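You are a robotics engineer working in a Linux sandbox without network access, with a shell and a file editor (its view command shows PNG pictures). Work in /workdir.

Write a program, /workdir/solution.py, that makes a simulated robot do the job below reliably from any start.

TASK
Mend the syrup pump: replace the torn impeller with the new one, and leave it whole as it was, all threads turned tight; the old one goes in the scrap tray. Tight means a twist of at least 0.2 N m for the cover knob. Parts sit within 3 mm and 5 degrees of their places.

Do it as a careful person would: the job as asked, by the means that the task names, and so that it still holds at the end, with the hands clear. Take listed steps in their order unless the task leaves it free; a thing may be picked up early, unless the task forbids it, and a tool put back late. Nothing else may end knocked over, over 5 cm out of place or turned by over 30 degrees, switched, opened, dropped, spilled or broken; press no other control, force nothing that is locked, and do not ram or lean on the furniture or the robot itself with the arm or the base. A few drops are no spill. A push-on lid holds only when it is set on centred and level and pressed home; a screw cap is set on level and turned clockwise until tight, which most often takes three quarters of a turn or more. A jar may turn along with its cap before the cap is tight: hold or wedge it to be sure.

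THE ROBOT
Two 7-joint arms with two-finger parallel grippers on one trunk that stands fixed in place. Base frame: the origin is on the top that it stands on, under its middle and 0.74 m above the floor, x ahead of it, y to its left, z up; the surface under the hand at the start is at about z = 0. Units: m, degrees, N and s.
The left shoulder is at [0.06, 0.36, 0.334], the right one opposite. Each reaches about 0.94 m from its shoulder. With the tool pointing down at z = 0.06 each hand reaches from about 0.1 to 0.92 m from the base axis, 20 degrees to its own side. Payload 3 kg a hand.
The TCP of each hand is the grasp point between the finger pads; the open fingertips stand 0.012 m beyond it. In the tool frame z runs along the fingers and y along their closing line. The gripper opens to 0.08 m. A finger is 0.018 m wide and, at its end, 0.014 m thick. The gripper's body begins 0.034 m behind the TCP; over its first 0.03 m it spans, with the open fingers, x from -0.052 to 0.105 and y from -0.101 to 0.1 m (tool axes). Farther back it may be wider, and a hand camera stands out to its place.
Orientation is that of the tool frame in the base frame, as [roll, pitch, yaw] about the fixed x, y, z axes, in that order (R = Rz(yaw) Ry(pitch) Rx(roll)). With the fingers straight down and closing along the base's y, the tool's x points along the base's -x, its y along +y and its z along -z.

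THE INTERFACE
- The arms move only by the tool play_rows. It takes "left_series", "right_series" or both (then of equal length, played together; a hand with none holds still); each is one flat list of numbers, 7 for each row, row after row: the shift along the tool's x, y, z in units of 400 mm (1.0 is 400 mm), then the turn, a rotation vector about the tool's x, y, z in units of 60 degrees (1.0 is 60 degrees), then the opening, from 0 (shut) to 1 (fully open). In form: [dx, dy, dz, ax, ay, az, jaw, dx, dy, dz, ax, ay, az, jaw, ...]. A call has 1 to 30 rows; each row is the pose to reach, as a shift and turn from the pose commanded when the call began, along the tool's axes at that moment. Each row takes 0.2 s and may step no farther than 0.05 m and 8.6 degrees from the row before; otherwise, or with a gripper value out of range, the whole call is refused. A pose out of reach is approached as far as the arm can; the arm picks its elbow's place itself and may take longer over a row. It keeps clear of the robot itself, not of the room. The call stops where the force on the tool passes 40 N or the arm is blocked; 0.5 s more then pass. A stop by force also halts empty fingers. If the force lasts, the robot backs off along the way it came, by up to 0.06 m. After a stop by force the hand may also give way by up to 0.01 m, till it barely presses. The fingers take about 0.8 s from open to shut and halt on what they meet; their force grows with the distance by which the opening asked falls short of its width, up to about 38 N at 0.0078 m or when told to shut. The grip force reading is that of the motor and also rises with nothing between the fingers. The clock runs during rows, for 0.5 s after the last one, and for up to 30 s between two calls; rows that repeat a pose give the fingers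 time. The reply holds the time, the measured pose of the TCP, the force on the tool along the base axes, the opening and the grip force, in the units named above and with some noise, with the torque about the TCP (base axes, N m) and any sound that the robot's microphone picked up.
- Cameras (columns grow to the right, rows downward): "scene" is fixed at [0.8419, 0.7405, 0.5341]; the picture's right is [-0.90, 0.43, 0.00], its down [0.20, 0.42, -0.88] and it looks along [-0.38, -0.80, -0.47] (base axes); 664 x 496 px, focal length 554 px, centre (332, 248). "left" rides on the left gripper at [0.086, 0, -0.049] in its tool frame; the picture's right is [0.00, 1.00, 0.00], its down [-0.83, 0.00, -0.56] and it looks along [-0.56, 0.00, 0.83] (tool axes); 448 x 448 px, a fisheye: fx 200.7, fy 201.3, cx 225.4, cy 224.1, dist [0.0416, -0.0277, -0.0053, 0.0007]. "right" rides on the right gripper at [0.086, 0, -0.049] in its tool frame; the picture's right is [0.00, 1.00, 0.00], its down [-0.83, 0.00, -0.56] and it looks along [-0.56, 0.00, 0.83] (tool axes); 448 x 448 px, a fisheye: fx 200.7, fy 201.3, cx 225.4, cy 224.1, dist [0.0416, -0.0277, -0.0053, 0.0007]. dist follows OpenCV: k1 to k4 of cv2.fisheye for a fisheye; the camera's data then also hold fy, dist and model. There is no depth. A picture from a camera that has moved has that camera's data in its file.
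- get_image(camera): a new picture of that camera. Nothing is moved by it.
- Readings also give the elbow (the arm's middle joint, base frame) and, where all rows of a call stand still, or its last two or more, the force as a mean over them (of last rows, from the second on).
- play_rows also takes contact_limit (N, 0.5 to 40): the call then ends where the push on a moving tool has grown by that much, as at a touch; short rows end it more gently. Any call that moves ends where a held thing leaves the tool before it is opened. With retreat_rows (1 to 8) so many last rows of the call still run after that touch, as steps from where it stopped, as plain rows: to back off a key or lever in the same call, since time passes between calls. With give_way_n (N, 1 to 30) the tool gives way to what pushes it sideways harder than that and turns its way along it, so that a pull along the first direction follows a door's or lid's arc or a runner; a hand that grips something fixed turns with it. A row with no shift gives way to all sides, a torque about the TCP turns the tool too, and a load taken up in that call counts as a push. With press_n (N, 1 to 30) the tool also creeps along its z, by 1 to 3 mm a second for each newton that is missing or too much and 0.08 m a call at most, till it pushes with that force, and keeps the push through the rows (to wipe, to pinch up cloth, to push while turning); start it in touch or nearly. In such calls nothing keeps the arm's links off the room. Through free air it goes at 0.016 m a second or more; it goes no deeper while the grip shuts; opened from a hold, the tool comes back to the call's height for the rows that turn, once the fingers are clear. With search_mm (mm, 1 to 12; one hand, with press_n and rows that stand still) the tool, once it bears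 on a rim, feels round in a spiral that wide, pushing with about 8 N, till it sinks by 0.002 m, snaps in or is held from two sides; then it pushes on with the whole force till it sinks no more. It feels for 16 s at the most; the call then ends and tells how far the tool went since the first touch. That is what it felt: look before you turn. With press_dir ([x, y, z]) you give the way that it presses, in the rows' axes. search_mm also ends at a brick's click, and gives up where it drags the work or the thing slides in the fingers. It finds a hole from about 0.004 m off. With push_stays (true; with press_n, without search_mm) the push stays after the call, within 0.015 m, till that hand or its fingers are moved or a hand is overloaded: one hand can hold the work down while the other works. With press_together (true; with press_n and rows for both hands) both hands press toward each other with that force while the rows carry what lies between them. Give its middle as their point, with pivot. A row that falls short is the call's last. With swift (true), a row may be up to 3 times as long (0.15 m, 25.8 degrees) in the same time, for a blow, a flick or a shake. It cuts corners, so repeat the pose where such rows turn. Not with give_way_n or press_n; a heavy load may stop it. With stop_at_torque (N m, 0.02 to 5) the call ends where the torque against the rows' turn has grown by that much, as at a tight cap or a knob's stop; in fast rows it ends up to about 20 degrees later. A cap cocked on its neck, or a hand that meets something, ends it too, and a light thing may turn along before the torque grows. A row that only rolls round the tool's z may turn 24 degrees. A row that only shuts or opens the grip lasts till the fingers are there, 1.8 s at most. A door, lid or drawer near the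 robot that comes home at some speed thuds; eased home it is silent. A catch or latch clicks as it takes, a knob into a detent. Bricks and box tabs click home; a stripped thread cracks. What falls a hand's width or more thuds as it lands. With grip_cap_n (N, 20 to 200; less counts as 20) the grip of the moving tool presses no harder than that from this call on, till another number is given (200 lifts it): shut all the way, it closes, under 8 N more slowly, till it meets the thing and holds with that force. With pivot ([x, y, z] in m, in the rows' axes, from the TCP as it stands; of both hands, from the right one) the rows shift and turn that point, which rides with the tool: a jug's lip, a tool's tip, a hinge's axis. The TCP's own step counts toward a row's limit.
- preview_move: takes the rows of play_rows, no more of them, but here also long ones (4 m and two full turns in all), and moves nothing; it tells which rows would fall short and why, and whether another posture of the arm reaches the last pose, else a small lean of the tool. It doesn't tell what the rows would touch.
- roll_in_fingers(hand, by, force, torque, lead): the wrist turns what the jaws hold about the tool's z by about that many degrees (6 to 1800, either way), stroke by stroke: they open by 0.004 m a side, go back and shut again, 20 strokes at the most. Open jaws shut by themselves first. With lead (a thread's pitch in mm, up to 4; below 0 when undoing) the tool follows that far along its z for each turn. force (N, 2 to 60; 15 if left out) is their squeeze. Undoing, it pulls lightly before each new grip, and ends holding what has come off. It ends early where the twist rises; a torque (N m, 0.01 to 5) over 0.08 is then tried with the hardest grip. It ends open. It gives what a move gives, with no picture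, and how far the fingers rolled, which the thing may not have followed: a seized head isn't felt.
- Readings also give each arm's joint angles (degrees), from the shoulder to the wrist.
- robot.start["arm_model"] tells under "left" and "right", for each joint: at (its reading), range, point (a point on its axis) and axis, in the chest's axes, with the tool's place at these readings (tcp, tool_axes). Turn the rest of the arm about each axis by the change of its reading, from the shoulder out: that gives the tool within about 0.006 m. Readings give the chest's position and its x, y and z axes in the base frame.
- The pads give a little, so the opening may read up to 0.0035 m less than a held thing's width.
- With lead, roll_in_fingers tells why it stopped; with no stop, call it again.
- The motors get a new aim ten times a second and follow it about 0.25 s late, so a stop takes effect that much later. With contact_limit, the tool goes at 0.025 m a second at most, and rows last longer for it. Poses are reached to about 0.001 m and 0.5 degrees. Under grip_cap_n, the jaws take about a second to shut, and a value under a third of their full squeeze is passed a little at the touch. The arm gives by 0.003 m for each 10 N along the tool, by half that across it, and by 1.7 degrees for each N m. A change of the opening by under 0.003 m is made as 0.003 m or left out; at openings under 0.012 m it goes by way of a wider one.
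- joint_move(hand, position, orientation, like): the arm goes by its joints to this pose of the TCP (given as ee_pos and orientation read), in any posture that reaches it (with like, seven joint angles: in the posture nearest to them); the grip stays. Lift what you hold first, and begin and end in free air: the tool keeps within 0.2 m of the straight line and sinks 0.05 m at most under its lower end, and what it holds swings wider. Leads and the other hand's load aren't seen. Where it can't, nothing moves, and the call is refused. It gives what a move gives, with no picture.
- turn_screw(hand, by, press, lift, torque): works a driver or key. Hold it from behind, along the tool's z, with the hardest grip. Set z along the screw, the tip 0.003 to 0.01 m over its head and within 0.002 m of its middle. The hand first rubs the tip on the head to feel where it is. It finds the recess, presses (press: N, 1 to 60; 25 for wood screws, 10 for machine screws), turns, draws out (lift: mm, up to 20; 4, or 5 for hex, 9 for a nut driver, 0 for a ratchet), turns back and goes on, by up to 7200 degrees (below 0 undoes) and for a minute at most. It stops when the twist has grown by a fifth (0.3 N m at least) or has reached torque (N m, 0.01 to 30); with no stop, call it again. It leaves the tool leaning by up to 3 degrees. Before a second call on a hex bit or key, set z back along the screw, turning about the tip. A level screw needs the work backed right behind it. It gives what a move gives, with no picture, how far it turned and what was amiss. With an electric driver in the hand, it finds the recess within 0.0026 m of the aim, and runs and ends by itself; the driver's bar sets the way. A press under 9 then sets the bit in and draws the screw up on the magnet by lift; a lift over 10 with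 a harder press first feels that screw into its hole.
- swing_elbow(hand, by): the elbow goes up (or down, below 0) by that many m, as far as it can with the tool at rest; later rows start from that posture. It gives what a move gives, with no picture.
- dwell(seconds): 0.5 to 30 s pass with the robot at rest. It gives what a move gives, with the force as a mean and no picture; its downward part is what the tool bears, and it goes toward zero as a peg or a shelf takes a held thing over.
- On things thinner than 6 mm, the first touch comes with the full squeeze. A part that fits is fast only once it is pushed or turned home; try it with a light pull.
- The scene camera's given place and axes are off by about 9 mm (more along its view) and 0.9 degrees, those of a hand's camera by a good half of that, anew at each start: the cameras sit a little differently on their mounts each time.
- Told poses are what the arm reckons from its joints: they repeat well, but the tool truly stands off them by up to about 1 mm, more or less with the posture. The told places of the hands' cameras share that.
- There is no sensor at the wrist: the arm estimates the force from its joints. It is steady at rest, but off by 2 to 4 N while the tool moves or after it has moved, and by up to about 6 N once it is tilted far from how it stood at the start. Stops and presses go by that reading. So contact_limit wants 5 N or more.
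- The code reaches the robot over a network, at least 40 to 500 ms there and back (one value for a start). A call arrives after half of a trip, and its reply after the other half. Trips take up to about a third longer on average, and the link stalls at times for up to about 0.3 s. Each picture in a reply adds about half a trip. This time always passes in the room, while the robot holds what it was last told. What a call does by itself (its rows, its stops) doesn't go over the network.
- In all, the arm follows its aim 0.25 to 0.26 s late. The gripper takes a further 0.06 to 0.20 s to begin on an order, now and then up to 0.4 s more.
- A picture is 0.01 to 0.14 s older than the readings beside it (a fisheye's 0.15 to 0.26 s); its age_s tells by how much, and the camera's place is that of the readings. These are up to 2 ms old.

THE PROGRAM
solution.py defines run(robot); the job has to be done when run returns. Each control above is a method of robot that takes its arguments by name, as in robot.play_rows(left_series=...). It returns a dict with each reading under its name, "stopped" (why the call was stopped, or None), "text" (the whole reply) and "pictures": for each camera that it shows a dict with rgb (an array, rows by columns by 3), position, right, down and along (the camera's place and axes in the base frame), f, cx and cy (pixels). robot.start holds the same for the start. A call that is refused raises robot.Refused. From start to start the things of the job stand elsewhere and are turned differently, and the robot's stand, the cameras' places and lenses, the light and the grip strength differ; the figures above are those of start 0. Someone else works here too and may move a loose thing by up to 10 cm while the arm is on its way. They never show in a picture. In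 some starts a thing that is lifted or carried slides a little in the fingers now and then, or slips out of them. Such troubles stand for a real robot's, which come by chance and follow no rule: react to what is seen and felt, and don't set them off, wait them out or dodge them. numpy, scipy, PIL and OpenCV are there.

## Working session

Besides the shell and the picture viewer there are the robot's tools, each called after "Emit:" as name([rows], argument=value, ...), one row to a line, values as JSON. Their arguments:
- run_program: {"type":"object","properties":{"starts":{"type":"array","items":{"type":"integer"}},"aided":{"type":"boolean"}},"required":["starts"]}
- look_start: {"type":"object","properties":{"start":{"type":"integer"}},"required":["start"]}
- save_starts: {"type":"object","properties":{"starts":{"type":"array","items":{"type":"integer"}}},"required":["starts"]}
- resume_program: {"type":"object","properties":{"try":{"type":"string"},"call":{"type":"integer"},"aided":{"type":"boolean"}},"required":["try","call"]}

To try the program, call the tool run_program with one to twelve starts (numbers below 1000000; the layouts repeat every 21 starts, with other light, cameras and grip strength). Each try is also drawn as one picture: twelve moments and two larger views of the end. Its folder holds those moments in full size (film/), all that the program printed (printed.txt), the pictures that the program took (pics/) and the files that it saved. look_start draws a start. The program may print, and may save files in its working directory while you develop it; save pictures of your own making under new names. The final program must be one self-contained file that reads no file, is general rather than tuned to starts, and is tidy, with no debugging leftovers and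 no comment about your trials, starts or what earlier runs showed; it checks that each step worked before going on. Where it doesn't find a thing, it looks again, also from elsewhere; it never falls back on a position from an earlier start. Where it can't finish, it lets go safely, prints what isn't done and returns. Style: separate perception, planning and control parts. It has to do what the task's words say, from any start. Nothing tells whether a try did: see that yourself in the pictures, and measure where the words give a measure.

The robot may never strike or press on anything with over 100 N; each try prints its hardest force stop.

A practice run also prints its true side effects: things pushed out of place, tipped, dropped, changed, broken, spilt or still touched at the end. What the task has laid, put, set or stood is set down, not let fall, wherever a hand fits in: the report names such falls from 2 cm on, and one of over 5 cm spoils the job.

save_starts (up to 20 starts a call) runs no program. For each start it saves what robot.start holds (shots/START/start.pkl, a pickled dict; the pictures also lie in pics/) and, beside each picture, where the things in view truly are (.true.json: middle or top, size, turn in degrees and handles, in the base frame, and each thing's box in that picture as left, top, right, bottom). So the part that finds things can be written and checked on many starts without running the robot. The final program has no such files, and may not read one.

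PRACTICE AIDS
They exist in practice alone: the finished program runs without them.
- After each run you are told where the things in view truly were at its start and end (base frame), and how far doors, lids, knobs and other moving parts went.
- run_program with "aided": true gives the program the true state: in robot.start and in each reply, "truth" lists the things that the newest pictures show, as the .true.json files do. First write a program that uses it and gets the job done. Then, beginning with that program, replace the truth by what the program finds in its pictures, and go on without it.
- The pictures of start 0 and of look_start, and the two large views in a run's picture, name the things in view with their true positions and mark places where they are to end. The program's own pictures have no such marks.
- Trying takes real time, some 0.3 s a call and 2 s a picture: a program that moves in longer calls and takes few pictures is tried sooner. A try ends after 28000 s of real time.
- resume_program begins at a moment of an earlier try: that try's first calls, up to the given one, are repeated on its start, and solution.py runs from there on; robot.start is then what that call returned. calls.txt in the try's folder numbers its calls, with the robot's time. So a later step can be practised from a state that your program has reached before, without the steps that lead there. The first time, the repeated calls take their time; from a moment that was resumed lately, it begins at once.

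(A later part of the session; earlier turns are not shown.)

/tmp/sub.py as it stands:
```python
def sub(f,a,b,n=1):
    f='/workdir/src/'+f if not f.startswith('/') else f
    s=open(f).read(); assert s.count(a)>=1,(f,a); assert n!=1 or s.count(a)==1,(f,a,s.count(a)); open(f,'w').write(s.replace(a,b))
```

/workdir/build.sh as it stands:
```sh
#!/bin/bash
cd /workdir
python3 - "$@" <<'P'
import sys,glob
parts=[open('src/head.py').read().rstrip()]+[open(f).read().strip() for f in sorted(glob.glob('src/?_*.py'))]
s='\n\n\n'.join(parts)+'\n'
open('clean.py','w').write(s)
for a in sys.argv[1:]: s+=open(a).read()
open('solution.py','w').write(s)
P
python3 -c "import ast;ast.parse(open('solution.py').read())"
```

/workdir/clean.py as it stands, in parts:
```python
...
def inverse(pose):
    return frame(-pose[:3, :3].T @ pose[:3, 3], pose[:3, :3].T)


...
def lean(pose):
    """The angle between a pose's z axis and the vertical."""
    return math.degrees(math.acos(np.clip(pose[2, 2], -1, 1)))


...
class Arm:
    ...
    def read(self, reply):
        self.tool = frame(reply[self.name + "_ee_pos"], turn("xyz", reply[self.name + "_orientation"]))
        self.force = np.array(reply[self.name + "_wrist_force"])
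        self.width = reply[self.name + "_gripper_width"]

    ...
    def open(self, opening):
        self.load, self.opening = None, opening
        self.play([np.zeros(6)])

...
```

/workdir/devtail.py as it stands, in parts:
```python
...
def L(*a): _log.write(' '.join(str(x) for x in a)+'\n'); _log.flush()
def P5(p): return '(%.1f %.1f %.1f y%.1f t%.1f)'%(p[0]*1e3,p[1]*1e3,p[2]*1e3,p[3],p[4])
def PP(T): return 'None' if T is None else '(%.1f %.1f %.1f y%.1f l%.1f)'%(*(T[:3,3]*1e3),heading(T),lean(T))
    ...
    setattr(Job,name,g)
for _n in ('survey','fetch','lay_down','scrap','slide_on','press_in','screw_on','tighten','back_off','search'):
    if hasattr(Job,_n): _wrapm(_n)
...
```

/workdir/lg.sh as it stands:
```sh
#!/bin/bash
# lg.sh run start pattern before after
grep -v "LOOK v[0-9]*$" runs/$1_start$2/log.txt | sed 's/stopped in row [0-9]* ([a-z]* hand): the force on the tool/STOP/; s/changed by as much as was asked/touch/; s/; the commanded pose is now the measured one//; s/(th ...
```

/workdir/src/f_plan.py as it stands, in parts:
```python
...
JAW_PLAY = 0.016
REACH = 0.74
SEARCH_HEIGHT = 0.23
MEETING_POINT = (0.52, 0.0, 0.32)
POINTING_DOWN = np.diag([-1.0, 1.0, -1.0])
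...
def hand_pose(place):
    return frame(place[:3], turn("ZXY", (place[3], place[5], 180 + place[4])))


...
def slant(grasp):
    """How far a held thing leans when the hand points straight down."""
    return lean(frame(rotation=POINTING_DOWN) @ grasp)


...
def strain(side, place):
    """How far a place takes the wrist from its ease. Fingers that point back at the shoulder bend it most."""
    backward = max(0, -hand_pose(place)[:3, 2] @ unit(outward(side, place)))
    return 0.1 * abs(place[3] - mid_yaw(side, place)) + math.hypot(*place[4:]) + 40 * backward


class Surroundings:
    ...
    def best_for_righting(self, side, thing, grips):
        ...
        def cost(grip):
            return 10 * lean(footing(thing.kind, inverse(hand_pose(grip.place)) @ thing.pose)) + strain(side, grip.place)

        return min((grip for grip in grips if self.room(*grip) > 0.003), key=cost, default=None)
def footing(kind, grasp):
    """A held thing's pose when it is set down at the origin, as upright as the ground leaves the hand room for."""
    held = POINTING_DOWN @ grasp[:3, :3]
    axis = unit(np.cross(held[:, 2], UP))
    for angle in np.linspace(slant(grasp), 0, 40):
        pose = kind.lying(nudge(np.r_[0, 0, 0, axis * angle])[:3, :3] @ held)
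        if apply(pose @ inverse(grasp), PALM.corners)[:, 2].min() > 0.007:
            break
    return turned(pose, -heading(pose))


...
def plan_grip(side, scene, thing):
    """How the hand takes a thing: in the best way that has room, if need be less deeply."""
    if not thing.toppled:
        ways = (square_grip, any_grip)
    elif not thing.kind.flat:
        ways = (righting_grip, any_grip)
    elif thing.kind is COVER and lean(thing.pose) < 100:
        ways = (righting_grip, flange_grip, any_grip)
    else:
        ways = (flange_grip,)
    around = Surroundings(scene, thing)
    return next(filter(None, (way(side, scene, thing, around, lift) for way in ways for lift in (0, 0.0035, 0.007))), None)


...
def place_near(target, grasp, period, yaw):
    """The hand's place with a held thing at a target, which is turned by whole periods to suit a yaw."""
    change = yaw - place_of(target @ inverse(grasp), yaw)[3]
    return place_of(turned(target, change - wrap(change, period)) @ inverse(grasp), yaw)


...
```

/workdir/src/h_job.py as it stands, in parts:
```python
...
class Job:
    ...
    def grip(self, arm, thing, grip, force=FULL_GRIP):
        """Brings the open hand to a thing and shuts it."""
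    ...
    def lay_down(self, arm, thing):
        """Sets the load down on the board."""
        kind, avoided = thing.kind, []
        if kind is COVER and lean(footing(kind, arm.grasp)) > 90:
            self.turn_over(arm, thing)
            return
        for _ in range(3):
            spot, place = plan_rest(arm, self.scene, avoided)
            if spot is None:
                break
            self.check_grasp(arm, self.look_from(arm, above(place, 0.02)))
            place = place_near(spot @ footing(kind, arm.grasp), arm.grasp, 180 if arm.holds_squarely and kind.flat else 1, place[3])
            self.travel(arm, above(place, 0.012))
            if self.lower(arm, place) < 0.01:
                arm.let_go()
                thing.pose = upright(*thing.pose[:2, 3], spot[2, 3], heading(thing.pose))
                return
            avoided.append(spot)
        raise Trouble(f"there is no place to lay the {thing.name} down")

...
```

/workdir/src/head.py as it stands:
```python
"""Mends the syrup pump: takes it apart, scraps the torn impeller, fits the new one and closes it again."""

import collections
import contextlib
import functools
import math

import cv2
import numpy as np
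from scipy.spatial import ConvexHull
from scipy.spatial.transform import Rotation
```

```bash
cd /workdir; cat > /tmp/e.py <<'E'
exec(open('/tmp/sub.py').read())
sub('f_plan.py','''    """A held thing's pose when it is set down at the origin, as upright as the ground leaves the hand room for."""''','''    """A held thing's pose when it is set down at the origin, as upright as the hand can lean for it."""''')
sub('f_plan.py','np.linspace(slant(grasp), 0, 40)','np.linspace(min(slant(grasp), MOST_LEAN), 0, 40)')
sub('f_plan.py','REACH = 0.74\n','REACH = 0.74\nMOST_LEAN = 65\n')
sub('f_plan.py','''            return 10 * lean(footing(thing.kind, inverse(hand_pose(grip.place)) @ thing.pose)) + strain(side, grip.place)
''','''            grasp = inverse(hand_pose(grip.place)) @ thing.pose
            return 10 * min(lean(footing(thing.kind, grasp)), 75) + strain(side, grip.place)
''')
sub('f_plan.py','''    return next(filter(None, (way(side, scene, thing, around, lift) for way in ways for lift in (0, 0.0035, 0.007))), None)
''','''    grips = (way(side, scene, thing, around, lift) for way in ways for lift in (0, 0.0035, 0.007))
    return next(filter(None, grips), None)
''')
sub('h_job.py','''            place = place_near(spot @ footing(kind, arm.grasp), arm.grasp, 180 if arm.holds_squarely and kind.flat else 1, place[3])
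''','''            period = 180 if arm.holds_squarely and kind.flat else 1
            place = place_near(spot @ footing(kind, arm.grasp), arm.grasp, period, place[3])
''')
sub('h_job.py','lean(footing(kind, arm.grasp)) > 90','lean(footing(kind, arm.grasp)) > 75')
sub('/workdir/devtail.py',"'back_off','search')","'back_off','search','turn_over')")
sub('/workdir/devtail.py',"""'(%.1f %.1f %.1f y%.1f t%.1f)'%(p[0]*1e3,p[1]*1e3,p[2]*1e3,p[3],p[4])""","""'(%.1f %.1f %.1f y%.1f t%.1f%s)'%(p[0]*1e3,p[1]*1e3,p[2]*1e3,p[3],p[4],' r%.0f'%p[5] if abs(p[5])>2 else '')""")
E
python3 /tmp/e.py; ./build.sh devtail.py; awk 'length>120' clean.py; cat /tmp/f5.py; python3 /tmp/f5.py 2>&1 | tail -30
```

```text
exec(open('/workdir/dv.py').read())
import types
exec(open('/tmp/f2.py').read().split('\n')[3])
for run,n,name in C:
    sc=Scene(); d=pickle.load(open(f'/tmp/case_{run}_{n}.pkl','rb'))
    for t in sc.things: t.pose,t.fitted=d[t.name]
    th=[t for t in sc.things if t.name==name][0]; side=1 if 'imp' in name else -1
    t0=time.process_time(); G=plan_grip(side,sc,th); d2=time.process_time()-t0
    S=[1e3,1e3,1e3,1,1,1]
    out=f'{run} {name} lean {lean(th.pose):.0f} grip {None if G is None else ((G.place*S).round(0),G.opening)} {d2:.1f}s'
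    if G is not None:
        g=inverse(hand_pose(G.place))@th.pose; t0=time.process_time()
        spot,pl=plan_rest(types.SimpleNamespace(load=th,grasp=g,side=side,width=G.opening-.02),sc,[])
        out+=f' footing {lean(footing(th.kind,g)):.0f} rest {None if pl is None else (pl*S).round(0)} {time.process_time()-t0:.1f}s'
    print(out)
016_start11 cover lean 178 grip (array([ 575., -106.,   37.,  115.,    0.,   -1.]), 0.074) 0.2s footing 180 rest [ 404. -330.   37.   60.    0.   -0.] 0.1s
016_start4 cover lean 65 grip (array([603., -73.,  44., 168., -20.,   0.]), 0.056) 0.7s footing 0 rest [ 454. -278.   32.   76.   45.    0.] 0.1s
016_start10 wear plate lean 90 grip (array([620., -74.,  56.,   1.,  47.,  -0.]), 0.028) 0.3s footing 38 rest [ 434. -321.   76.  186.    0.  -52.] 0.1s
018_start16 cover lean 58 grip (array([ 610., -104.,   44.,  171.,  -12.,    0.]), 0.056) 0.7s footing 0 rest [ 455. -330.   32.   72.   46.   -0.] 0.1s
018_start19 wear plate lean 34 grip (array([ 495., -136.,   48.,   73.,  -32.,   10.]), 0.074) 0.2s footing 0 rest [ 485. -230.   27.   90.    0.   -0.] 0.0s
018_start18 cover lean 178 grip (array([622., -86.,  36., 132.,  -0.,  -2.]), 0.074) 0.2s footing 180 rest [655. -91.  37. 120.   0.   0.] 0.2s
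016_start19 left knob lean 0 grip (array([467., -27., 159.,  63.,   0.,   0.]), 0.042) 0.1s footing 0 rest [ 445. -150.   40.   60.    0.   -0.] 0.2s
016_start18 left knob lean 78 grip (array([430.,  18.,  21., -41.,   0.,   0.]), 0.056) 5.9s footing 30 rest [ 534. -309.   35.  -83.   48.    3.] 0.2s
016_start15 right knob lean 180 grip (array([ 483., -179.,   27.,   90.,    0.,    0.]), 0.056) 3.3s footing 147 rest [ 522. -276.   32.  171.   29.   17.] 0.2s
016_start11 wear plate lean 4 grip (array([ 483., -184.,   31.,   90.,    0.,    0.]), 0.074) 0.1s footing 0 rest [ 485. -231.   33.   90.   -4.   -0.] 0.0s
016_start10 cover lean 6 grip (array([ 621., -148.,   37.,   90.,    0.,    0.]), 0.05) 0.0s footing 0 rest [ 636. -179.   38.   90.   -6.   -0.] 0.0s
016_start30 wear plate lean 0 grip (array([525.,  15., 127.,  90.,   0.,   0.]), 0.074) 0.0s footing 0 rest [ 535. -180.   26.   90.    0.   -0.] 0.0s
016_start15 torn impeller lean 0 grip (array([525.,  19., 125., -60.,   0.,   0.]), 0.03) 0.1s footing 0 rest [455. 159.  41. -60.   0.  -0.] 0.2s
018_start1 torn impeller lean 91 grip (array([494., 168.,  23., -31., -24.,   0.]), 0.056) 0.3s footing 10 rest [653. 185.  41. -57.  57.  -0.] 0.2s
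```

```bash
cd /workdir; ./build.sh devtail.py devdrop.py
```

```text
(no output)
```

Emit:
run_program(starts=[18,1,16,19,10,11,3,6,8,9], aided=true)

```text
start 18: the program ran to its end; ended at 908 s after 457 calls; force stops 0; side effects: none; picture: runs/019_start18/film.png
truly, at the start (base frame, m): new impeller middle [0.384, 0.044, 0.026], turned 156.0 degrees; wear plate middle [0.525, -0.03, 0.096], turned 90.0 degrees; pump cover middle [0.525, -0.03, 0.113], turned 90.0 degrees; cover knob middle [0.525, -0.076, 0.124], turned 90.0 degrees; cover knob middle [0.525, 0.016, 0.124], turned 90.0 degrees; scrap tray top [0.535, 0.25, 0.012], turned 90.0 degrees; syrup pump middle [0.525, -0.03, 0.062], turned 90.0 degrees; tape dispenser middle [0.55, 0.6, 0.196], turned -90.0 degrees; syrup pump board middle [0.535, -0.03, 0.008], turned 90.0 degrees; scrap tray middle [0.535, 0.25, 0.02], turned 90.0 degrees; stapler arm middle [0.34, 0.609, 0.201], turned to -0.0 degrees (shut 0.0, open 9.0); stapler middle [0.34, 0.61, 0.176], turned -100.0 degrees
truly, at the end (base frame, m): new impeller middle [0.526, -0.03, 0.09], turned -88.0 degrees; wear plate middle [0.526, -0.029, 0.096], turned 90.0 degrees; pump cover middle [0.526, -0.03, 0.113], turned 90.0 degrees; cover knob middle [0.525, -0.076, 0.124], turned -23.0 degrees; cover knob middle [0.525, 0.016, 0.124], turned -75.0 degrees; torn impeller middle [0.536, 0.25, 0.03], turned 89.0 degrees; scrap tray top [0.536, 0.25, 0.012], turned 90.0 degrees; tape dispenser middle [0.55, 0.6, 0.196], turned -90.0 degrees; stapler arm middle [0.34, 0.609, 0.201], turned to -0.0 degrees (shut 0.0, open 9.0); stapler middle [0.34, 0.61, 0.176], turned -100.0 degrees; cheesecloth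 middle [0.27, -0.459, 0.028], its own corners [[0.286, -0.44, 0.009], [0.327, -0.351, 0.005], [0.294, -0.523, 0.03], [0.23, -0.607, 0.001]], 21% lying open; scrap tray middle [0.536, 0.25, 0.02], turned 90.0 degrees
truly, parts that move: stapler arm turns from 0 (shut) to 9 (open) degrees: -0 at the start, -0 to -0 on the way, -0 at the end
DEVDROP right knob
[156] Setback: the right knob slipped out of the fingers.
DEVDROP right knob
[190] Setback: the right knob slipped out of the fingers.
DEVDROP left knob
[329] Setback: the left knob slipped out of the fingers.
DEVDROP torn impeller
[429] Setback: the torn impeller slipped out of the fingers.
DEVDROP cover
[562] Setback: the cover slipped out of the fingers.
[594] Setback: the cover slipped out of the fingers.
[908] The pump is mended.

start 1: the program ran to its end; ended at 1164 s after 530 calls; force stops 0; side effects: none; picture: runs/019_start1/film.png
truly, at the start (base frame, m): new impeller middle [0.398, 0.136, 0.026], turned 39.0 degrees; wear plate middle [0.525, 0.02, 0.096], turned 90.0 degrees; pump cover middle [0.525, 0.02, 0.113], turned 90.0 degrees; cover knob middle [0.525, -0.026, 0.124], turned 90.0 degrees; cover knob middle [0.525, 0.066, 0.124], turned 90.0 degrees; scrap tray top [0.535, 0.3, 0.012], turned 90.0 degrees; scrap tray middle [0.535, 0.3, 0.02], turned 90.0 degrees; stapler middle [0.34, 0.66, 0.176], turned -100.0 degrees; stapler arm middle [0.34, 0.659, 0.201], turned to -0.0 degrees (shut 0.0, open 9.0); tape dispenser middle [0.55, 0.65, 0.196], turned -90.0 degrees; syrup pump leaflet middle [0.199, 0.067, 0.133], turned 101.0 degrees; syrup pump middle [0.525, 0.02, 0.062], turned 90.0 degrees; syrup pump board middle [0.535, 0.02, 0.008], turned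 90.0 degrees
truly, at the end (base frame, m): new impeller middle [0.524, 0.02, 0.09], turned 151.0 degrees; wear plate middle [0.524, 0.02, 0.096], turned 90.0 degrees; pump cover middle [0.524, 0.02, 0.113], turned 89.0 degrees; cover knob middle [0.523, -0.026, 0.124], turned 111.0 degrees; cover knob middle [0.524, 0.066, 0.124], turned 55.0 degrees; torn impeller middle [0.535, 0.301, 0.03], turned 149.0 degrees; scrap tray top [0.535, 0.3, 0.012], turned 90.0 degrees; tape dispenser middle [0.55, 0.65, 0.196], turned -90.0 degrees; scrap tray middle [0.535, 0.3, 0.02], turned 90.0 degrees; cheesecloth middle [0.27, -0.409, 0.028], its own corners [[0.286, -0.39, 0.009], [0.327, -0.301, 0.005], [0.294, -0.473, 0.03], [0.23, -0.557, 0.001]], 21% lying open
truly, parts that move: stapler arm turns from 0 (shut) to 9 (open) degrees: -0 at the start, -0 to -0 on the way, -0 at the end
DEVDROP torn impeller
[351] Setback: the torn impeller slipped out of the fingers.
[453] Setback: the new impeller does not go onto the shaft.
DEVDROP left knob
[573] Setback: the left knob slipped out of the fingers.
DEVDROP right knob
[862] Setback: the right knob slipped out of the fingers.
[1164] The pump is mended.

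start 16: the program ran to its end; ended at 973 s after 446 calls; force stops 1, the hardest at 40 N; side effects: none; picture: runs/019_start16/film.png
truly, at the start (base frame, m): new impeller middle [0.571, 0.119, 0.026], turned -78.0 degrees; wear plate middle [0.525, -0.03, 0.096], turned 90.0 degrees; pump cover middle [0.525, -0.03, 0.113], turned 90.0 degrees; cover knob middle [0.525, -0.076, 0.124], turned 90.0 degrees; cover knob middle [0.525, 0.016, 0.124], turned 90.0 degrees; scrap tray top [0.535, 0.25, 0.012], turned 90.0 degrees; scrap tray middle [0.535, 0.25, 0.02], turned 90.0 degrees; syrup pump middle [0.525, -0.03, 0.062], turned 90.0 degrees; syrup pump board middle [0.535, -0.03, 0.008], turned 90.0 degrees; tape dispenser middle [0.55, 0.6, 0.196], turned -90.0 degrees; syrup pump leaflet middle [0.223, 0.033, 0.133], turned 88.0 degrees; stapler middle [0.34, 0.61, 0.176], turned -100.0 degrees; stapler arm middle [0.34, 0.608, 0.201], turned to -0.0 degrees (shut 0.0, open 9.0)
truly, at the end (base frame, m): new impeller middle [0.525, -0.03, 0.09], turned -30.0 degrees; wear plate middle [0.524, -0.029, 0.096], turned 90.0 degrees; pump cover middle [0.525, -0.03, 0.113], turned 90.0 degrees; cover knob middle [0.525, -0.076, 0.124], turned -73.0 degrees; cover knob middle [0.525, 0.016, 0.124], turned -7.0 degrees; torn impeller middle [0.536, 0.252, 0.03], turned 90.0 degrees; scrap tray top [0.536, 0.25, 0.012], turned 90.0 degrees; cheesecloth middle [0.27, -0.459, 0.028], its own corners [[0.286, -0.441, 0.009], [0.327, -0.351, 0.005], [0.294, -0.524, 0.03], [0.23, -0.607, 0.001]], 21% lying open; scrap tray middle [0.536, 0.25, 0.02], turned 90.0 degrees
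truly, parts that move: stapler arm turns from 0 (shut) to 9 (open) degrees: -0 at the start, -0 to -0 on the way, -0 at the end
DEVDROP cover
[333] Setback: the cover slipped out of the fingers.
DEVDROP right knob
[676] Setback: the right knob slipped out of the fingers.
[973] The pump is mended.

start 19: the program ran to its end; ended at 1625 s after 635 calls; force stops 1, the hardest at 40 N; side effects: pump knob is still touched; picture: runs/019_start19/film.png
truly, at the start (base frame, m): new impeller middle [0.517, 0.085, 0.026], turned -33.0 degrees; wear plate middle [0.475, -0.03, 0.096], turned 90.0 degrees; pump cover middle [0.475, -0.03, 0.113], turned 90.0 degrees; cover knob middle [0.475, -0.076, 0.124], turned 90.0 degrees; cover knob middle [0.475, 0.016, 0.124], turned 90.0 degrees; scrap tray top [0.485, 0.25, 0.012], turned 90.0 degrees; syrup pump middle [0.475, -0.03, 0.062], turned 90.0 degrees; tape dispenser middle [0.5, 0.6, 0.196], turned -90.0 degrees; syrup pump board middle [0.485, -0.03, 0.008], turned 90.0 degrees; scrap tray middle [0.485, 0.25, 0.02], turned 90.0 degrees; stapler arm middle [0.29, 0.609, 0.201], turned to -0.0 degrees (shut 0.0, open 9.0); stapler middle [0.29, 0.61, 0.176], turned -100.0 degrees
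truly, at the end (base frame, m): new impeller middle [0.475, -0.03, 0.09], turned -29.0 degrees; wear plate middle [0.475, -0.029, 0.096], turned 90.0 degrees; pump cover middle [0.476, -0.03, 0.113], turned 90.0 degrees; cover knob middle [0.48, -0.316, 0.151], turned 152.0 degrees; cover knob middle [0.475, 0.016, 0.124], turned -3.0 degrees; torn impeller middle [0.485, 0.252, 0.03], turned 89.0 degrees; scrap tray top [0.485, 0.25, 0.012], turned 90.0 degrees; tape dispenser middle [0.5, 0.6, 0.196], turned -90.0 degrees; syrup pump middle [0.475, -0.03, 0.062], turned 90.0 degrees; syrup pump board middle [0.485, -0.03, 0.008], turned 90.0 degrees; cheesecloth middle [0.22, -0.459, 0.028], its own corners [[0.236, -0.44, 0.009], [0.277, -0.351, 0.005], [0.244, -0.523, 0.03], [0.18, -0.607, 0.001]], 21% lying open; scrap tray middle [0.485, 0.25, 0.02], turned 90.0 degrees; syrup pump leaflet middle [0.169, -0.043, 0.133], turned 87.0 degrees
truly, parts that move: stapler arm turns from 0 (shut) to 9 (open) degrees: -0 at the start, -0 to -0 on the way, -0 at the end
DEVDROP left knob
[306] Setback: the left knob slipped out of the fingers.
[456] Setback: the left knob slipped out of the fingers.
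DEVDROP torn impeller
[663] Setback: the torn impeller slipped out of the fingers.
DEVDROP new impeller
[794] Setback: the new impeller slipped out of the fingers.
DEVDROP right knob
[1164] Setback: the right knob slipped out of the fingers.
[1587] Setback: the right hand could not reach its place.
[1593] Setback: the right hand could not reach its place.
[1598] Setback: the right hand could not reach its place.
[1603] Setback: the right hand could not reach its place.
[1608] Setback: the right hand could not reach its place.
[1613] Setback: the right hand could not reach its place.
[1618] Setback: the right hand could not reach its place.
[1620] Stopped: the right knob could not be handled.
[1624] Stopped: the right hand could not reach its place.
[1625] Not done: putting back the right knob.

start 10: the program ran to its end; ended at 731 s after 291 calls; force stops 0; side effects: none; picture: runs/019_start10/film.png
truly, at the start (base frame, m): new impeller middle [0.424, -0.019, 0.026], turned 164.0 degrees; wear plate middle [0.525, 0.02, 0.096], turned 90.0 degrees; pump cover middle [0.525, 0.02, 0.113], turned 90.0 degrees; cover knob middle [0.525, -0.026, 0.124], turned 90.0 degrees; cover knob middle [0.525, 0.066, 0.124], turned 90.0 degrees; scrap tray top [0.535, 0.3, 0.012], turned 90.0 degrees; scrap tray middle [0.535, 0.3, 0.02], turned 90.0 degrees; syrup pump middle [0.525, 0.02, 0.062], turned 90.0 degrees; stapler middle [0.34, 0.66, 0.176], turned -100.0 degrees; stapler arm middle [0.34, 0.659, 0.201], turned to -0.0 degrees (shut 0.0, open 9.0); syrup pump board middle [0.535, 0.02, 0.008], turned 90.0 degrees; tape dispenser middle [0.55, 0.65, 0.196], turned -90.0 degrees; syrup pump leaflet middle [0.2, 0.066, 0.133], turned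 92.0 degrees
truly, at the end (base frame, m): new impeller middle [0.634, 0.117, 0.025], turned -60.0 degrees; wear plate middle [0.535, -0.18, 0.019], turned 90.0 degrees; pump cover middle [0.636, -0.18, 0.028], turned 90.0 degrees; cover knob middle [0.455, -0.14, 0.024], turned -151.0 degrees; cover knob middle [0.415, -0.1, 0.024], turned -90.0 degrees; torn impeller middle [0.536, 0.301, 0.03], turned 88.0 degrees; scrap tray top [0.535, 0.3, 0.012], turned 90.0 degrees; scrap tray middle [0.535, 0.3, 0.02], turned 90.0 degrees; cheesecloth middle [0.27, -0.409, 0.028], its own corners [[0.286, -0.39, 0.009], [0.327, -0.301, 0.005], [0.294, -0.473, 0.03], [0.23, -0.557, 0.001]], 21% lying open
truly, parts that move: stapler arm turns from 0 (shut) to 9 (open) degrees: -0 at the start, -0 to -0 on the way, -0 at the end
DEVDROP cover
[322] Setback: the cover slipped out of the fingers.
DEVDROP torn impeller
[408] Setback: the torn impeller slipped out of the fingers.
DEVDROP new impeller
[490] Setback: the new impeller slipped out of the fingers.
[721] Stopped: the new impeller was not found.
[731] Not done: fitting the new impeller, putting back the wear plate, putting back the cover, putting back the left knob, putting back the right knob.

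start 11: the program ran to its end; ended at 555 s after 262 calls; force stops 0; side effects: none; picture: runs/019_start11/film.png
truly, at the start (base frame, m): new impeller middle [0.385, -0.026, 0.026], turned -88.0 degrees; wear plate middle [0.475, -0.03, 0.096], turned 90.0 degrees; pump cover middle [0.475, -0.03, 0.113], turned 90.0 degrees; cover knob middle [0.475, -0.076, 0.124], turned 90.0 degrees; cover knob middle [0.475, 0.016, 0.124], turned 90.0 degrees; scrap tray top [0.485, 0.25, 0.012], turned 90.0 degrees; scrap tray middle [0.485, 0.25, 0.02], turned 90.0 degrees; syrup pump middle [0.475, -0.03, 0.062], turned 90.0 degrees; tape dispenser middle [0.5, 0.6, 0.196], turned -90.0 degrees; syrup pump board middle [0.485, -0.03, 0.008], turned 90.0 degrees
truly, at the end (base frame, m): new impeller middle [0.385, -0.026, 0.026], turned -88.0 degrees; wear plate middle [0.523, -0.178, 0.016], turned 101.0 degrees; pump cover middle [0.585, -0.23, 0.028], turned 90.0 degrees; cover knob middle [0.405, -0.17, 0.024], turned -151.0 degrees; cover knob middle [0.365, -0.21, 0.024], turned -63.0 degrees; torn impeller middle [0.475, -0.03, 0.09], turned 90.0 degrees; scrap tray top [0.485, 0.25, 0.012], turned 90.0 degrees; tape dispenser middle [0.5, 0.6, 0.196], turned -90.0 degrees; scrap tray middle [0.485, 0.25, 0.02], turned 90.0 degrees; cheesecloth middle [0.22, -0.459, 0.028], its own corners [[0.236, -0.44, 0.009], [0.277, -0.351, 0.005], [0.244, -0.523, 0.03], [0.18, -0.607, 0.001]], 21% lying open
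DEVDROP right knob
[161] Setback: the right knob slipped out of the fingers.
DEVDROP wear plate
[370] Setback: the wear plate slipped out of the fingers.
[406] Setback: there is no room for the hand at the wear plate.
[428] Setback: there is no room for the hand at the wear plate.
[451] Setback: there is no room for the hand at the wear plate.
[474] Setback: there is no room for the hand at the wear plate.
[496] Setback: there is no room for the hand at the wear plate.
[518] Setback: there is no room for the hand at the wear plate.
[540] Setback: there is no room for the hand at the wear plate.
[547] Stopped: the wear plate could not be handled.
[555] Not done: taking off the wear plate, scrapping the torn impeller, fitting the new impeller, putting back the wear plate, putting back the cover, putting back the left knob, putting back the right knob.

start 3: the program ran to its end; ended at 586 s after 249 calls; force stops 0; side effects: none; picture: runs/019_start3/film.png
truly, at the start (base frame, m): new impeller middle [0.431, -0.006, 0.026], turned 106.0 degrees; wear plate middle [0.525, 0.02, 0.096], turned 90.0 degrees; pump cover middle [0.525, 0.02, 0.113], turned 90.0 degrees; cover knob middle [0.525, -0.026, 0.124], turned 90.0 degrees; cover knob middle [0.525, 0.066, 0.124], turned 90.0 degrees; scrap tray top [0.535, 0.3, 0.012], turned 90.0 degrees; scrap tray middle [0.535, 0.3, 0.02], turned 90.0 degrees; syrup pump middle [0.525, 0.02, 0.062], turned 90.0 degrees
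truly, at the end (base frame, m): new impeller middle [0.431, -0.006, 0.026], turned 106.0 degrees; wear plate middle [0.525, 0.02, 0.096], turned 90.0 degrees; pump cover middle [0.525, 0.02, 0.113], turned 90.0 degrees; cover knob middle [0.513, -0.28, 0.024], turned -90.0 degrees; cover knob middle [0.548, 0.115, 0.024], turned -30.0 degrees; scrap tray top [0.535, 0.3, 0.012], turned 90.0 degrees; tape dispenser middle [0.55, 0.65, 0.196], turned -90.0 degrees; scrap tray middle [0.535, 0.3, 0.02], turned 90.0 degrees; cheesecloth middle [0.27, -0.409, 0.028], its own corners [[0.286, -0.39, 0.009], [0.327, -0.301, 0.005], [0.294, -0.473, 0.03], [0.23, -0.557, 0.001]], 21% lying open
truly, parts that move: stapler arm turns from 0 (shut) to 9 (open) degrees: -0 at the start, -0 to -0 on the way, -0 at the end
DEVDROP right knob
[162] Setback: the right knob slipped out of the fingers.
DEVDROP left knob
[316] Setback: the left knob slipped out of the fingers.
[356] Setback: the right hand could not reach its place.
[393] Setback: the right hand could not reach its place.
[430] Setback: the right hand could not reach its place.
[467] Setback: the right hand could not reach its place.
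[504] Setback: the right hand could not reach its place.
[542] Setback: the right hand could not reach its place.
[577] Setback: the right hand could not reach its place.
[580] Stopped: the left knob could not be handled.
[585] Not done: taking off the left knob, taking off the cover, taking off the wear plate, scrapping the torn impeller, fitting the new impeller, putting back the wear plate, putting back the cover, putting back the left knob, putting back the right knob.

start 6: the program ran to its end; ended at 1058 s after 432 calls; force stops 0; side effects: none; picture: runs/019_start6/film.png
truly, at the start (base frame, m): new impeller middle [0.426, 0.162, 0.026], turned -69.0 degrees; wear plate middle [0.525, 0.02, 0.096], turned 90.0 degrees; pump cover middle [0.525, 0.02, 0.113], turned 90.0 degrees; cover knob middle [0.525, -0.026, 0.124], turned 90.0 degrees; cover knob middle [0.525, 0.066, 0.124], turned 90.0 degrees; scrap tray top [0.535, 0.3, 0.012], turned 90.0 degrees; scrap tray middle [0.535, 0.3, 0.02], turned 90.0 degrees; tape dispenser middle [0.55, 0.65, 0.196], turned -90.0 degrees; syrup pump middle [0.525, 0.02, 0.062], turned 90.0 degrees; syrup pump board middle [0.535, 0.02, 0.008], turned 90.0 degrees; stapler middle [0.34, 0.66, 0.176], turned -100.0 degrees
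truly, at the end (base frame, m): new impeller middle [0.525, 0.02, 0.09], turned -29.0 degrees; wear plate middle [0.525, 0.021, 0.096], turned 90.0 degrees; pump cover middle [0.526, 0.02, 0.113], turned 89.0 degrees; cover knob middle [0.525, -0.026, 0.124], turned -10.0 degrees; cover knob middle [0.525, 0.066, 0.124], turned -61.0 degrees; torn impeller middle [0.536, 0.302, 0.03], turned 90.0 degrees; scrap tray top [0.535, 0.3, 0.012], turned 90.0 degrees; scrap tray middle [0.535, 0.3, 0.02], turned 90.0 degrees; cheesecloth middle [0.27, -0.409, 0.028], its own corners [[0.286, -0.39, 0.009], [0.327, -0.301, 0.005], [0.294, -0.473, 0.03], [0.23, -0.557, 0.001]], 21% lying open
DEVDROP left knob
[295] Setback: the left knob slipped out of the fingers.
DEVDROP torn impeller
[400] Setback: the torn impeller slipped out of the fingers.
DEVDROP cover
[566] Setback: the cover slipped out of the fingers.
[1058] The pump is mended.

start 8: the program ran to its end; ended at 800 s after 242 calls; force stops 0; side effects: none; picture: runs/019_start8/film.png
truly, at the start (base frame, m): new impeller middle [0.403, 0.097, 0.026], turned -2.0 degrees; wear plate middle [0.475, -0.03, 0.096], turned 90.0 degrees; pump cover middle [0.475, -0.03, 0.113], turned 90.0 degrees; cover knob middle [0.475, -0.076, 0.124], turned 90.0 degrees; cover knob middle [0.475, 0.016, 0.124], turned 90.0 degrees; scrap tray top [0.485, 0.25, 0.012], turned 90.0 degrees; tape dispenser middle [0.5, 0.6, 0.196], turned -90.0 degrees; scrap tray middle [0.485, 0.25, 0.02], turned 90.0 degrees; syrup pump middle [0.475, -0.03, 0.062], turned 90.0 degrees; syrup pump board middle [0.485, -0.03, 0.008], turned 90.0 degrees
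truly, at the end (base frame, m): new impeller middle [0.403, 0.097, 0.026], turned -2.0 degrees; wear plate middle [0.475, -0.03, 0.096], turned 90.0 degrees; pump cover middle [0.55, -0.095, 0.027], turned 47.0 degrees; cover knob middle [0.405, -0.189, 0.024], turned 160.0 degrees; cover knob middle [0.445, -0.149, 0.024], turned 151.0 degrees; torn impeller middle [0.475, -0.03, 0.09], turned 90.0 degrees; scrap tray top [0.485, 0.25, 0.012], turned 90.0 degrees; tape dispenser middle [0.5, 0.6, 0.196], turned -90.0 degrees; scrap tray middle [0.485, 0.25, 0.02], turned 90.0 degrees; cheesecloth middle [0.22, -0.459, 0.028], its own corners [[0.236, -0.44, 0.009], [0.277, -0.351, 0.005], [0.244, -0.523, 0.03], [0.18, -0.607, 0.001]], 21% lying open
truly, parts that move: stapler arm turns from 0 (shut) to 9 (open) degrees: -0 at the start, -0 to -0 on the way, -0 at the end
DEVDROP right knob
[176] Setback: the right knob slipped out of the fingers.
DEVDROP cover
[377] Setback: the cover slipped out of the fingers.
[763] Stopped: the cover was not found.
[800] Not done: taking off the cover, taking off the wear plate, scrapping the torn impeller, fitting the new impeller, putting back the wear plate, putting back the cover, putting back the left knob, putting back the right knob.

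start 9: the program ran to its end; ended at 3566 s after 1567 calls; force stops 0; side effects: none; picture: runs/019_start9/film.png
truly, at the start (base frame, m): new impeller middle [0.423, 0.132, 0.026], turned -52.0 degrees; wear plate middle [0.525, 0.02, 0.096], turned 90.0 degrees; pump cover middle [0.525, 0.02, 0.113], turned 90.0 degrees; cover knob middle [0.525, -0.026, 0.124], turned 90.0 degrees; cover knob middle [0.525, 0.066, 0.124], turned 90.0 degrees; scrap tray top [0.48, 0.266, 0.012], turned -85.0 degrees; scrap tray middle [0.48, 0.266, 0.02], turned -85.0 degrees; stapler arm middle [0.34, 0.659, 0.201], turned to -0.0 degrees (shut 0.0, open 9.0); stapler middle [0.34, 0.66, 0.176], turned -100.0 degrees; tape dispenser middle [0.55, 0.65, 0.196], turned -90.0 degrees; syrup pump middle [0.525, 0.02, 0.062], turned 90.0 degrees; syrup pump board middle [0.535, 0.02, 0.008], turned 90.0 degrees
truly, at the end (base frame, m): new impeller middle [0.525, 0.019, 0.09], turned -29.0 degrees; wear plate middle [0.525, 0.02, 0.096], turned 90.0 degrees; pump cover middle [0.525, 0.019, 0.113], turned 90.0 degrees; cover knob middle [0.519, -0.275, 0.024], turned 0.0 degrees; cover knob middle [0.525, 0.066, 0.124], turned -64.0 degrees; torn impeller middle [0.479, 0.267, 0.03], turned 95.0 degrees; scrap tray top [0.48, 0.266, 0.012], turned -86.0 degrees; tape dispenser middle [0.55, 0.65, 0.196], turned -90.0 degrees; stapler arm middle [0.34, 0.659, 0.201], turned to -0.0 degrees (shut 0.0, open 9.0); stapler middle [0.34, 0.66, 0.176], turned -100.0 degrees; scrap tray middle [0.48, 0.266, 0.02], turned -86.0 degrees; cheesecloth middle [0.27, -0.409, 0.028], its own corners [[0.286, -0.39, 0.009], [0.327, -0.301, 0.005], [0.294,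 -0.473, 0.03], [0.23, -0.557, 0.001]], 21% lying open
truly, parts that move: stapler arm turns from 0 (shut) to 9 (open) degrees: -0 at the start, -0 to -0 on the way, -0 at the end
DEVDROP right knob
[161] Setback: the right knob slipped out of the fingers.
DEVDROP right knob
[198] Setback: the right knob slipped out of the fingers.
DEVDROP torn impeller
[430] Setback: the torn impeller slipped out of the fingers.
[1210] Setback: the right knob could not be lined up.
[1658] Setback: the right knob could not be lined up.
[2085] Setback: the right knob could not be lined up.
[2162] Setback: the right hand could not reach its place.
[2564] Setback: the right knob could not be lined up.
[2998] Setback: the right knob could not be lined up.
[3120] Setback: the right hand could not reach its place.
[3548] Setback: the right knob could not be lined up.
[3549] Stopped: the right knob could not be handled.
[3566] Not done: putting back the right knob.
```

```bash
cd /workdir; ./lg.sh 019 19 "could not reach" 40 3
```

```text
#568 1489.2 r  (463.4 -336.9 230.4 y-61.8 t-0.3) F [-0.5, -0.1, -1.8] w 0.0799 0.0  
#570 1493.7 r  (463.5 -336.5 230.1 y48.5 t0.1) F [2.0, -0.6, -1.1] w 0.0799 0.0  
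#572 1498.2 r  (463.3 -336.5 230.5 y158.5 t0.1) F [-0.1, 0.6, -0.5] w 0.0799 0.1  
find_lost v125 right knob e0.81 c1.00 s1.00 (473.7 -328.8 39.9 y30.5 l179.4) ERR [0.6, -0.7, -0.1] yaw 0.5 tt 180 4.4s
#574 1506.9 r  (473.4 -328.5 60.4 y128.1 t0.1) F [-1.2, -0.1, 0.1] w 0.0559 0.0  
find_near v128 right knob e0.79 c1.00 s1.00 (473.6 -328.8 40.6 y149.5 l179.7) ERR [0.6, -0.7, 0.6] yaw -0.5 tt 180 0.1s
#576 1512.3 r  (473.6 -328.2 60.2 y94.2 t0.0) F [-0.1, -1.5, -0.6] w 0.0559 0.1  
#577 1515.1 r {'cl': 14} (473.5 -328.6 20.3 y94.2 t0.0) F [0.5, 2.7, 1.1] w 0.0559 0.1  
#578 1517.0 r {'cap': 200} (473.4 -328.6 20.4 y94.2 t0.0) F [1.6, 1.0, 0.7] w 0.0262 38.0  
#579 1518.8 r  (473.7 -328.4 34.0 y94.2 t0.0) F [-1.0, 1.2, -3.5] w 0.0262 37.7  
LAY_DOWN right right knob
#580 1524.1 r  (466.9 -329.0 70.8 y62.9 t-21.7) F [-0.6, 0.7, -0.1] w 0.0262 37.9  
#581 1525.5 r  (467.1 -329.6 44.0 y62.9 t-21.7) F [0.5, -1.3, -1.0] w 0.0262 37.7  
#582 LOOK v129 HELD right knob ERR [-0.7, -0.1, 0.8] yaw 1.2 tt 158 tooltilt -21.7
find_in_hand v129 right knob e0.63 c1.00 s0.90 (463.5 -336.3 62.7 y120.5 l157.9) ERR [-0.6, 0.0, 0.8] yaw 1.5 tt 158 0.5s change [-0.  0.  0.] lean 179.7
#583 1527.7 r  (467.0 -329.3 35.6 y62.4 t-21.7) F [-0.7, -0.1, -1.6] w 0.0262 38.8  
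#584 1529.8 r {'cl': 9} (467.1 -329.8 23.9 y62.4 t-21.7) F [-0.3, -1.1, 2.6] w 0.0262 38.1 STOP touch; the commanded pose now lies on the row's line, as far along as the tool got 
#585 1531.0 r  (467.1 -329.8 23.9 y62.4 t-21.7) F [0.0, -0.8, 2.0] w 0.0421 0.1  
#586 1532.4 r  (460.2 -342.5 61.0 y62.4 t-21.7) F [-0.4, 0.5, -0.8] w 0.0421 0.0  
FETCH right right knob
#587 1536.6 r  (463.4 -336.1 80.0 y59.9 t0.0) F [-0.1, -0.2, 0.3] w 0.0421 0.0  
find_near v130 right knob NONE 0.1s
SEARCH right right knob
#589 1542.6 r  (463.3 -336.7 230.2 y-61.8 t0.0) F [0.8, 0.3, -2.2] w 0.0799 0.0  
#591 1547.0 r  (463.6 -336.7 230.0 y48.4 t0.0) F [0.2, -0.5, -0.7] w 0.0799 0.1  
#593 1551.5 r  (463.8 -336.6 229.7 y158.4 t0.0) F [-0.9, -1.0, -2.4] w 0.0799 0.1  
find_lost v131 right knob e0.79 c1.00 s1.00 (470.2 -325.1 39.6 y-1.5 l179.9) ERR [0.2, -0.2, -0.4] yaw 0.5 tt 180 4.4s
#595 1560.3 r  (470.2 -324.6 60.2 y132.4 t0.1) F [0.9, 0.1, 0.5] w 0.0559 0.1  
find_near v134 right knob e0.81 c1.00 s1.00 (470.0 -325.1 40.5 y117.5 l179.9) ERR [0.0, -0.1, 0.5] yaw -0.5 tt 180 0.1s
#597 1566.2 r  (470.4 -325.5 166.0 y7.5 t-0.1) F [1.3, 0.3, -0.8] w 0.0559 0.1  
#598 1569.5 r  (469.8 -325.2 60.1 y-7.0 t-0.1) F [1.0, -1.6, -0.1] w 0.0559 0.0  
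#599 1572.3 r {'cl': 14} (469.9 -324.8 20.4 y-7.0 t-0.1) F [0.8, -2.5, 1.8] w 0.0559 0.1  
#600 1573.7 r {'cap': 200} (470.0 -324.7 20.4 y-7.0 t-0.1) F [1.0, -2.4, 1.8] w 0.0262 38.1  
#601 1575.5 r  (470.2 -324.7 34.2 y-7.0 t-0.1) F [-0.7, -0.9, -3.8] w 0.0262 37.4  
LAY_DOWN right right knob
#602 1580.7 r  (474.0 -321.7 165.9 y94.9 t22.5) F [2.7, 0.7, -0.6] w 0.0262 37.8  
#603 1584.1 r  (477.2 -319.0 167.9 y175.6 t40.0) F [1.4, -1.9, -1.6] w 0.0262 38.5  right hand out of reach, approached as far as the arm can: row 12 (row 12: joint 6 at its end (1 is at the
#604 1585.1 r  (477.1 -318.7 166.5 y175.7 t40.0) F [0.7, -0.8, -0.2] w 0.0262 37.9  right hand out of reach, approached as far as the arm can: row 1 (row 1: joint 6 at its end (1 is at the s
#605 1586.3 r  (477.3 -318.3 165.9 y176.0 t39.7) F [3.0, -1.1, -1.8] w 0.0262 38.4  right hand out of reach, approached as far as the arm can: row 1 (row 1: joint 6 at its end (1 is at the s
#606 1587.3 r  (477.3 -318.3 164.5 y175.9 t39.7) F [3.5, -0.1, -1.7] w 0.0262 37.8  right hand out of reach, approached as far as the arm can: row 1 (row 1: joint 6 at its end (1 is at the s
PRINT Setback: the right hand could not reach its place.
BACK_OFF right right knob
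#607 1589.1 r  (477.7 -318.6 194.2 y175.9 t39.4) F [1.4, 0.2, -2.4] w 0.0262 37.9  
SCREW_ON right right knob
```

```bash
cd /workdir; ./lg.sh 019 3 "DEVDROP left" 0 32;  echo; ./lg.sh 019 3 "DEVDROP right" 0 90 | grep -v "^#" | head -50
```

```text
DEVDROP left knob
#158 314.5 r  (516.1 39.9 171.9 y219.3 t-0.3) F [0.5, 0.7, -1.2] w 0.0363 0.1  heard: thud
#159 315.7 r  (516.1 40.0 171.8 y219.9 t-0.4) F [1.4, 0.5, -0.4] w 0.0 27.7  
PRINT Setback: the left knob slipped out of the fingers.
BACK_OFF right left knob
#160 317.0 r  (516.1 40.0 171.8 y219.9 t-0.4) F [1.4, 0.2, -0.4] w 0.0418 0.2  
#161 318.4 r  (516.4 39.8 201.7 y219.9 t-0.4) F [-1.6, 0.8, -0.5] w 0.0418 0.0  
FETCH right left knob
SEARCH right left knob
#162 323.5 r  (516.7 40.1 220.4 y57.2 t-0.3) F [0.5, 0.6, -1.8] w 0.0797 0.0  
#163 326.7 r  (516.6 39.8 230.3 y-23.9 t0.1) F [-1.4, 1.2, 1.3] w 0.0797 0.0  
#165 330.7 r  (517.0 40.0 230.2 y86.2 t-0.2) F [0.1, -1.2, 1.1] w 0.0797 0.0  
#167 334.8 r  (516.8 40.3 230.2 y196.1 t0.1) F [0.9, 0.4, -0.3] w 0.0797 0.0  
find_lost v016 left knob e0.81 c1.00 s0.73 (547.0 114.1 40.8 y0.3 l179.2) ERR [-1.2, -0.8, 0.8] yaw 0.3 tt 180 11.2s
#169 353.4 r  (549.1 131.8 157.4 y83.8 t36.8) F [1.5, 3.0, 1.2] w 0.0557 0.1  right hand out of reach, approached as far as the arm can: row 17 (row 17: the arm is stretched; short by 0.01 m
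#170 354.6 r  (548.3 131.4 152.9 y83.4 t37.0) F [2.5, 0.6, 2.5] w 0.0557 0.1  right hand out of reach, approached as far as the arm can: row 1 (row 1: the arm is stretched; short by 0.031 m 
#171 355.5 r  (546.8 130.7 144.9 y82.9 t37.2) F [0.4, 2.3, 1.0] w 0.0557 0.1  right hand out of reach, approached as far as the arm can: row 1 (row 1: the arm is stretched; short by 0.006 m 
#172 356.4 r  (546.7 130.0 138.7 y82.4 t37.2) F [1.1, 1.2, 2.5] w 0.0557 0.0  right hand out of reach, approached as far as the arm can: row 1 (row 1: the arm is stretched; short by 0.007 m 
PRINT Setback: the right hand could not reach its place.
BACK_OFF right left knob
#173 357.4 r  (546.9 129.9 138.7 y82.3 t37.2) F [0.4, -0.2, 1.8] w 0.0618 0.1  
#174 359.0 r  (545.9 128.8 168.2 y82.3 t37.2) F [1.6, 1.8, 1.8] w 0.0618 0.0  
FETCH right left knob
SEARCH right left knob
#175 362.9 r  (548.0 114.8 230.4 y-20.8 t0.0) F [0.7, 0.3, -1.6] w 0.0797 0.1  
#177 366.9 r  (546.9 114.6 229.7 y89.4 t0.0) F [0.4, 1.3, -1.5] w 0.0797 0.1  
#179 371.0 r  (547.1 114.4 230.0 y199.2 t-0.1) F [-1.2, -1.0, -0.2] w 0.0797 0.1  
find_lost v019 left knob e0.80 c1.00 s0.93 (546.8 114.3 38.5 y-0.5 l179.8) ERR [-1.1, -0.7, -1.5] yaw -0.5 tt 180 11.6s
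#181 390.0 r  (551.6 136.5 158.0 y86.0 t36.0) F [1.5, 1.6, 0.9] w 0.0557 0.0  right hand out of reach, approached as far as the arm can: row 17 (row 17: the arm is stretched; short by 0.004 
#182 391.0 r  (551.2 135.5 155.8 y86.1 t36.0) F [1.3, 3.3, 1.5] w 0.0557 0.1  right hand out of reach, approached as far as the arm can: row 1 (row 1: the arm is stretched; short by 0.027 m 
#183 391.9 r  (549.5 134.4 148.4 y85.0 t36.6) F [1.5, 3.2, 2.6] w 0.0557 0.0  right hand out of reach, approached as far as the arm can: row 1 (row 1: the arm is stretched; short by 0.007 m 
#184 392.7 r  (548.4 134.3 142.5 y84.4 t36.9) F [3.3, 2.1, 2.6] w 0.0557 0.2  right hand out of reach, approached as far as the arm can: row 1 (row 1: the arm is stretched; short by 0.007 m 
PRINT Setback: the right hand could not reach its place.

DEVDROP right knob
PRINT Setback: the right knob slipped out of the fingers.
BACK_OFF right right knob
FETCH right right knob
SEARCH right right knob
find_lost v010 right knob e0.86 c0.95 s1.00 (484.9 -78.8 7.4 y10.0 l0.3) ERR [-1.1, 0.1, -0.6] yaw 1.0 tt 0 2.5s
find_near v013 right knob e0.84 c1.00 s1.00 (485.2 -78.8 7.5 y129.8 l0.0) ERR [-0.8, 0.2, -0.5] yaw 0.8 tt 0 0.1s
LAY_DOWN right right knob
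find_in_hand v014 right knob e0.71 c1.00 s0.92 (512.8 -280.7 27.3 y119.7 l0.5) ERR [-0.1, 0.4, -0.7] yaw -0.3 tt 0 0.5s change [ 0.3  0.  -0.5] lean 20.5
FETCH right left knob
find_near v015 pump e0.89 c1.00 s0.97 (524.1 19.6 7.5 y89.6 l0.0) ERR [-0.9, -0.4, -0.5] yaw -0.4 tt 0 0.2s
find_on_seat v015 left knob e0.83 c1.00 s1.00 (524.5 65.6 107.4 y121.2 l0.0) ERR [-0.5, -0.4, -0.6] yaw 1.2 tt 0 0.2s
LAY_DOWN right left knob
DEVDROP left knob
PRINT Setback: the left knob slipped out of the fingers.
BACK_OFF right left knob
FETCH right left knob
```

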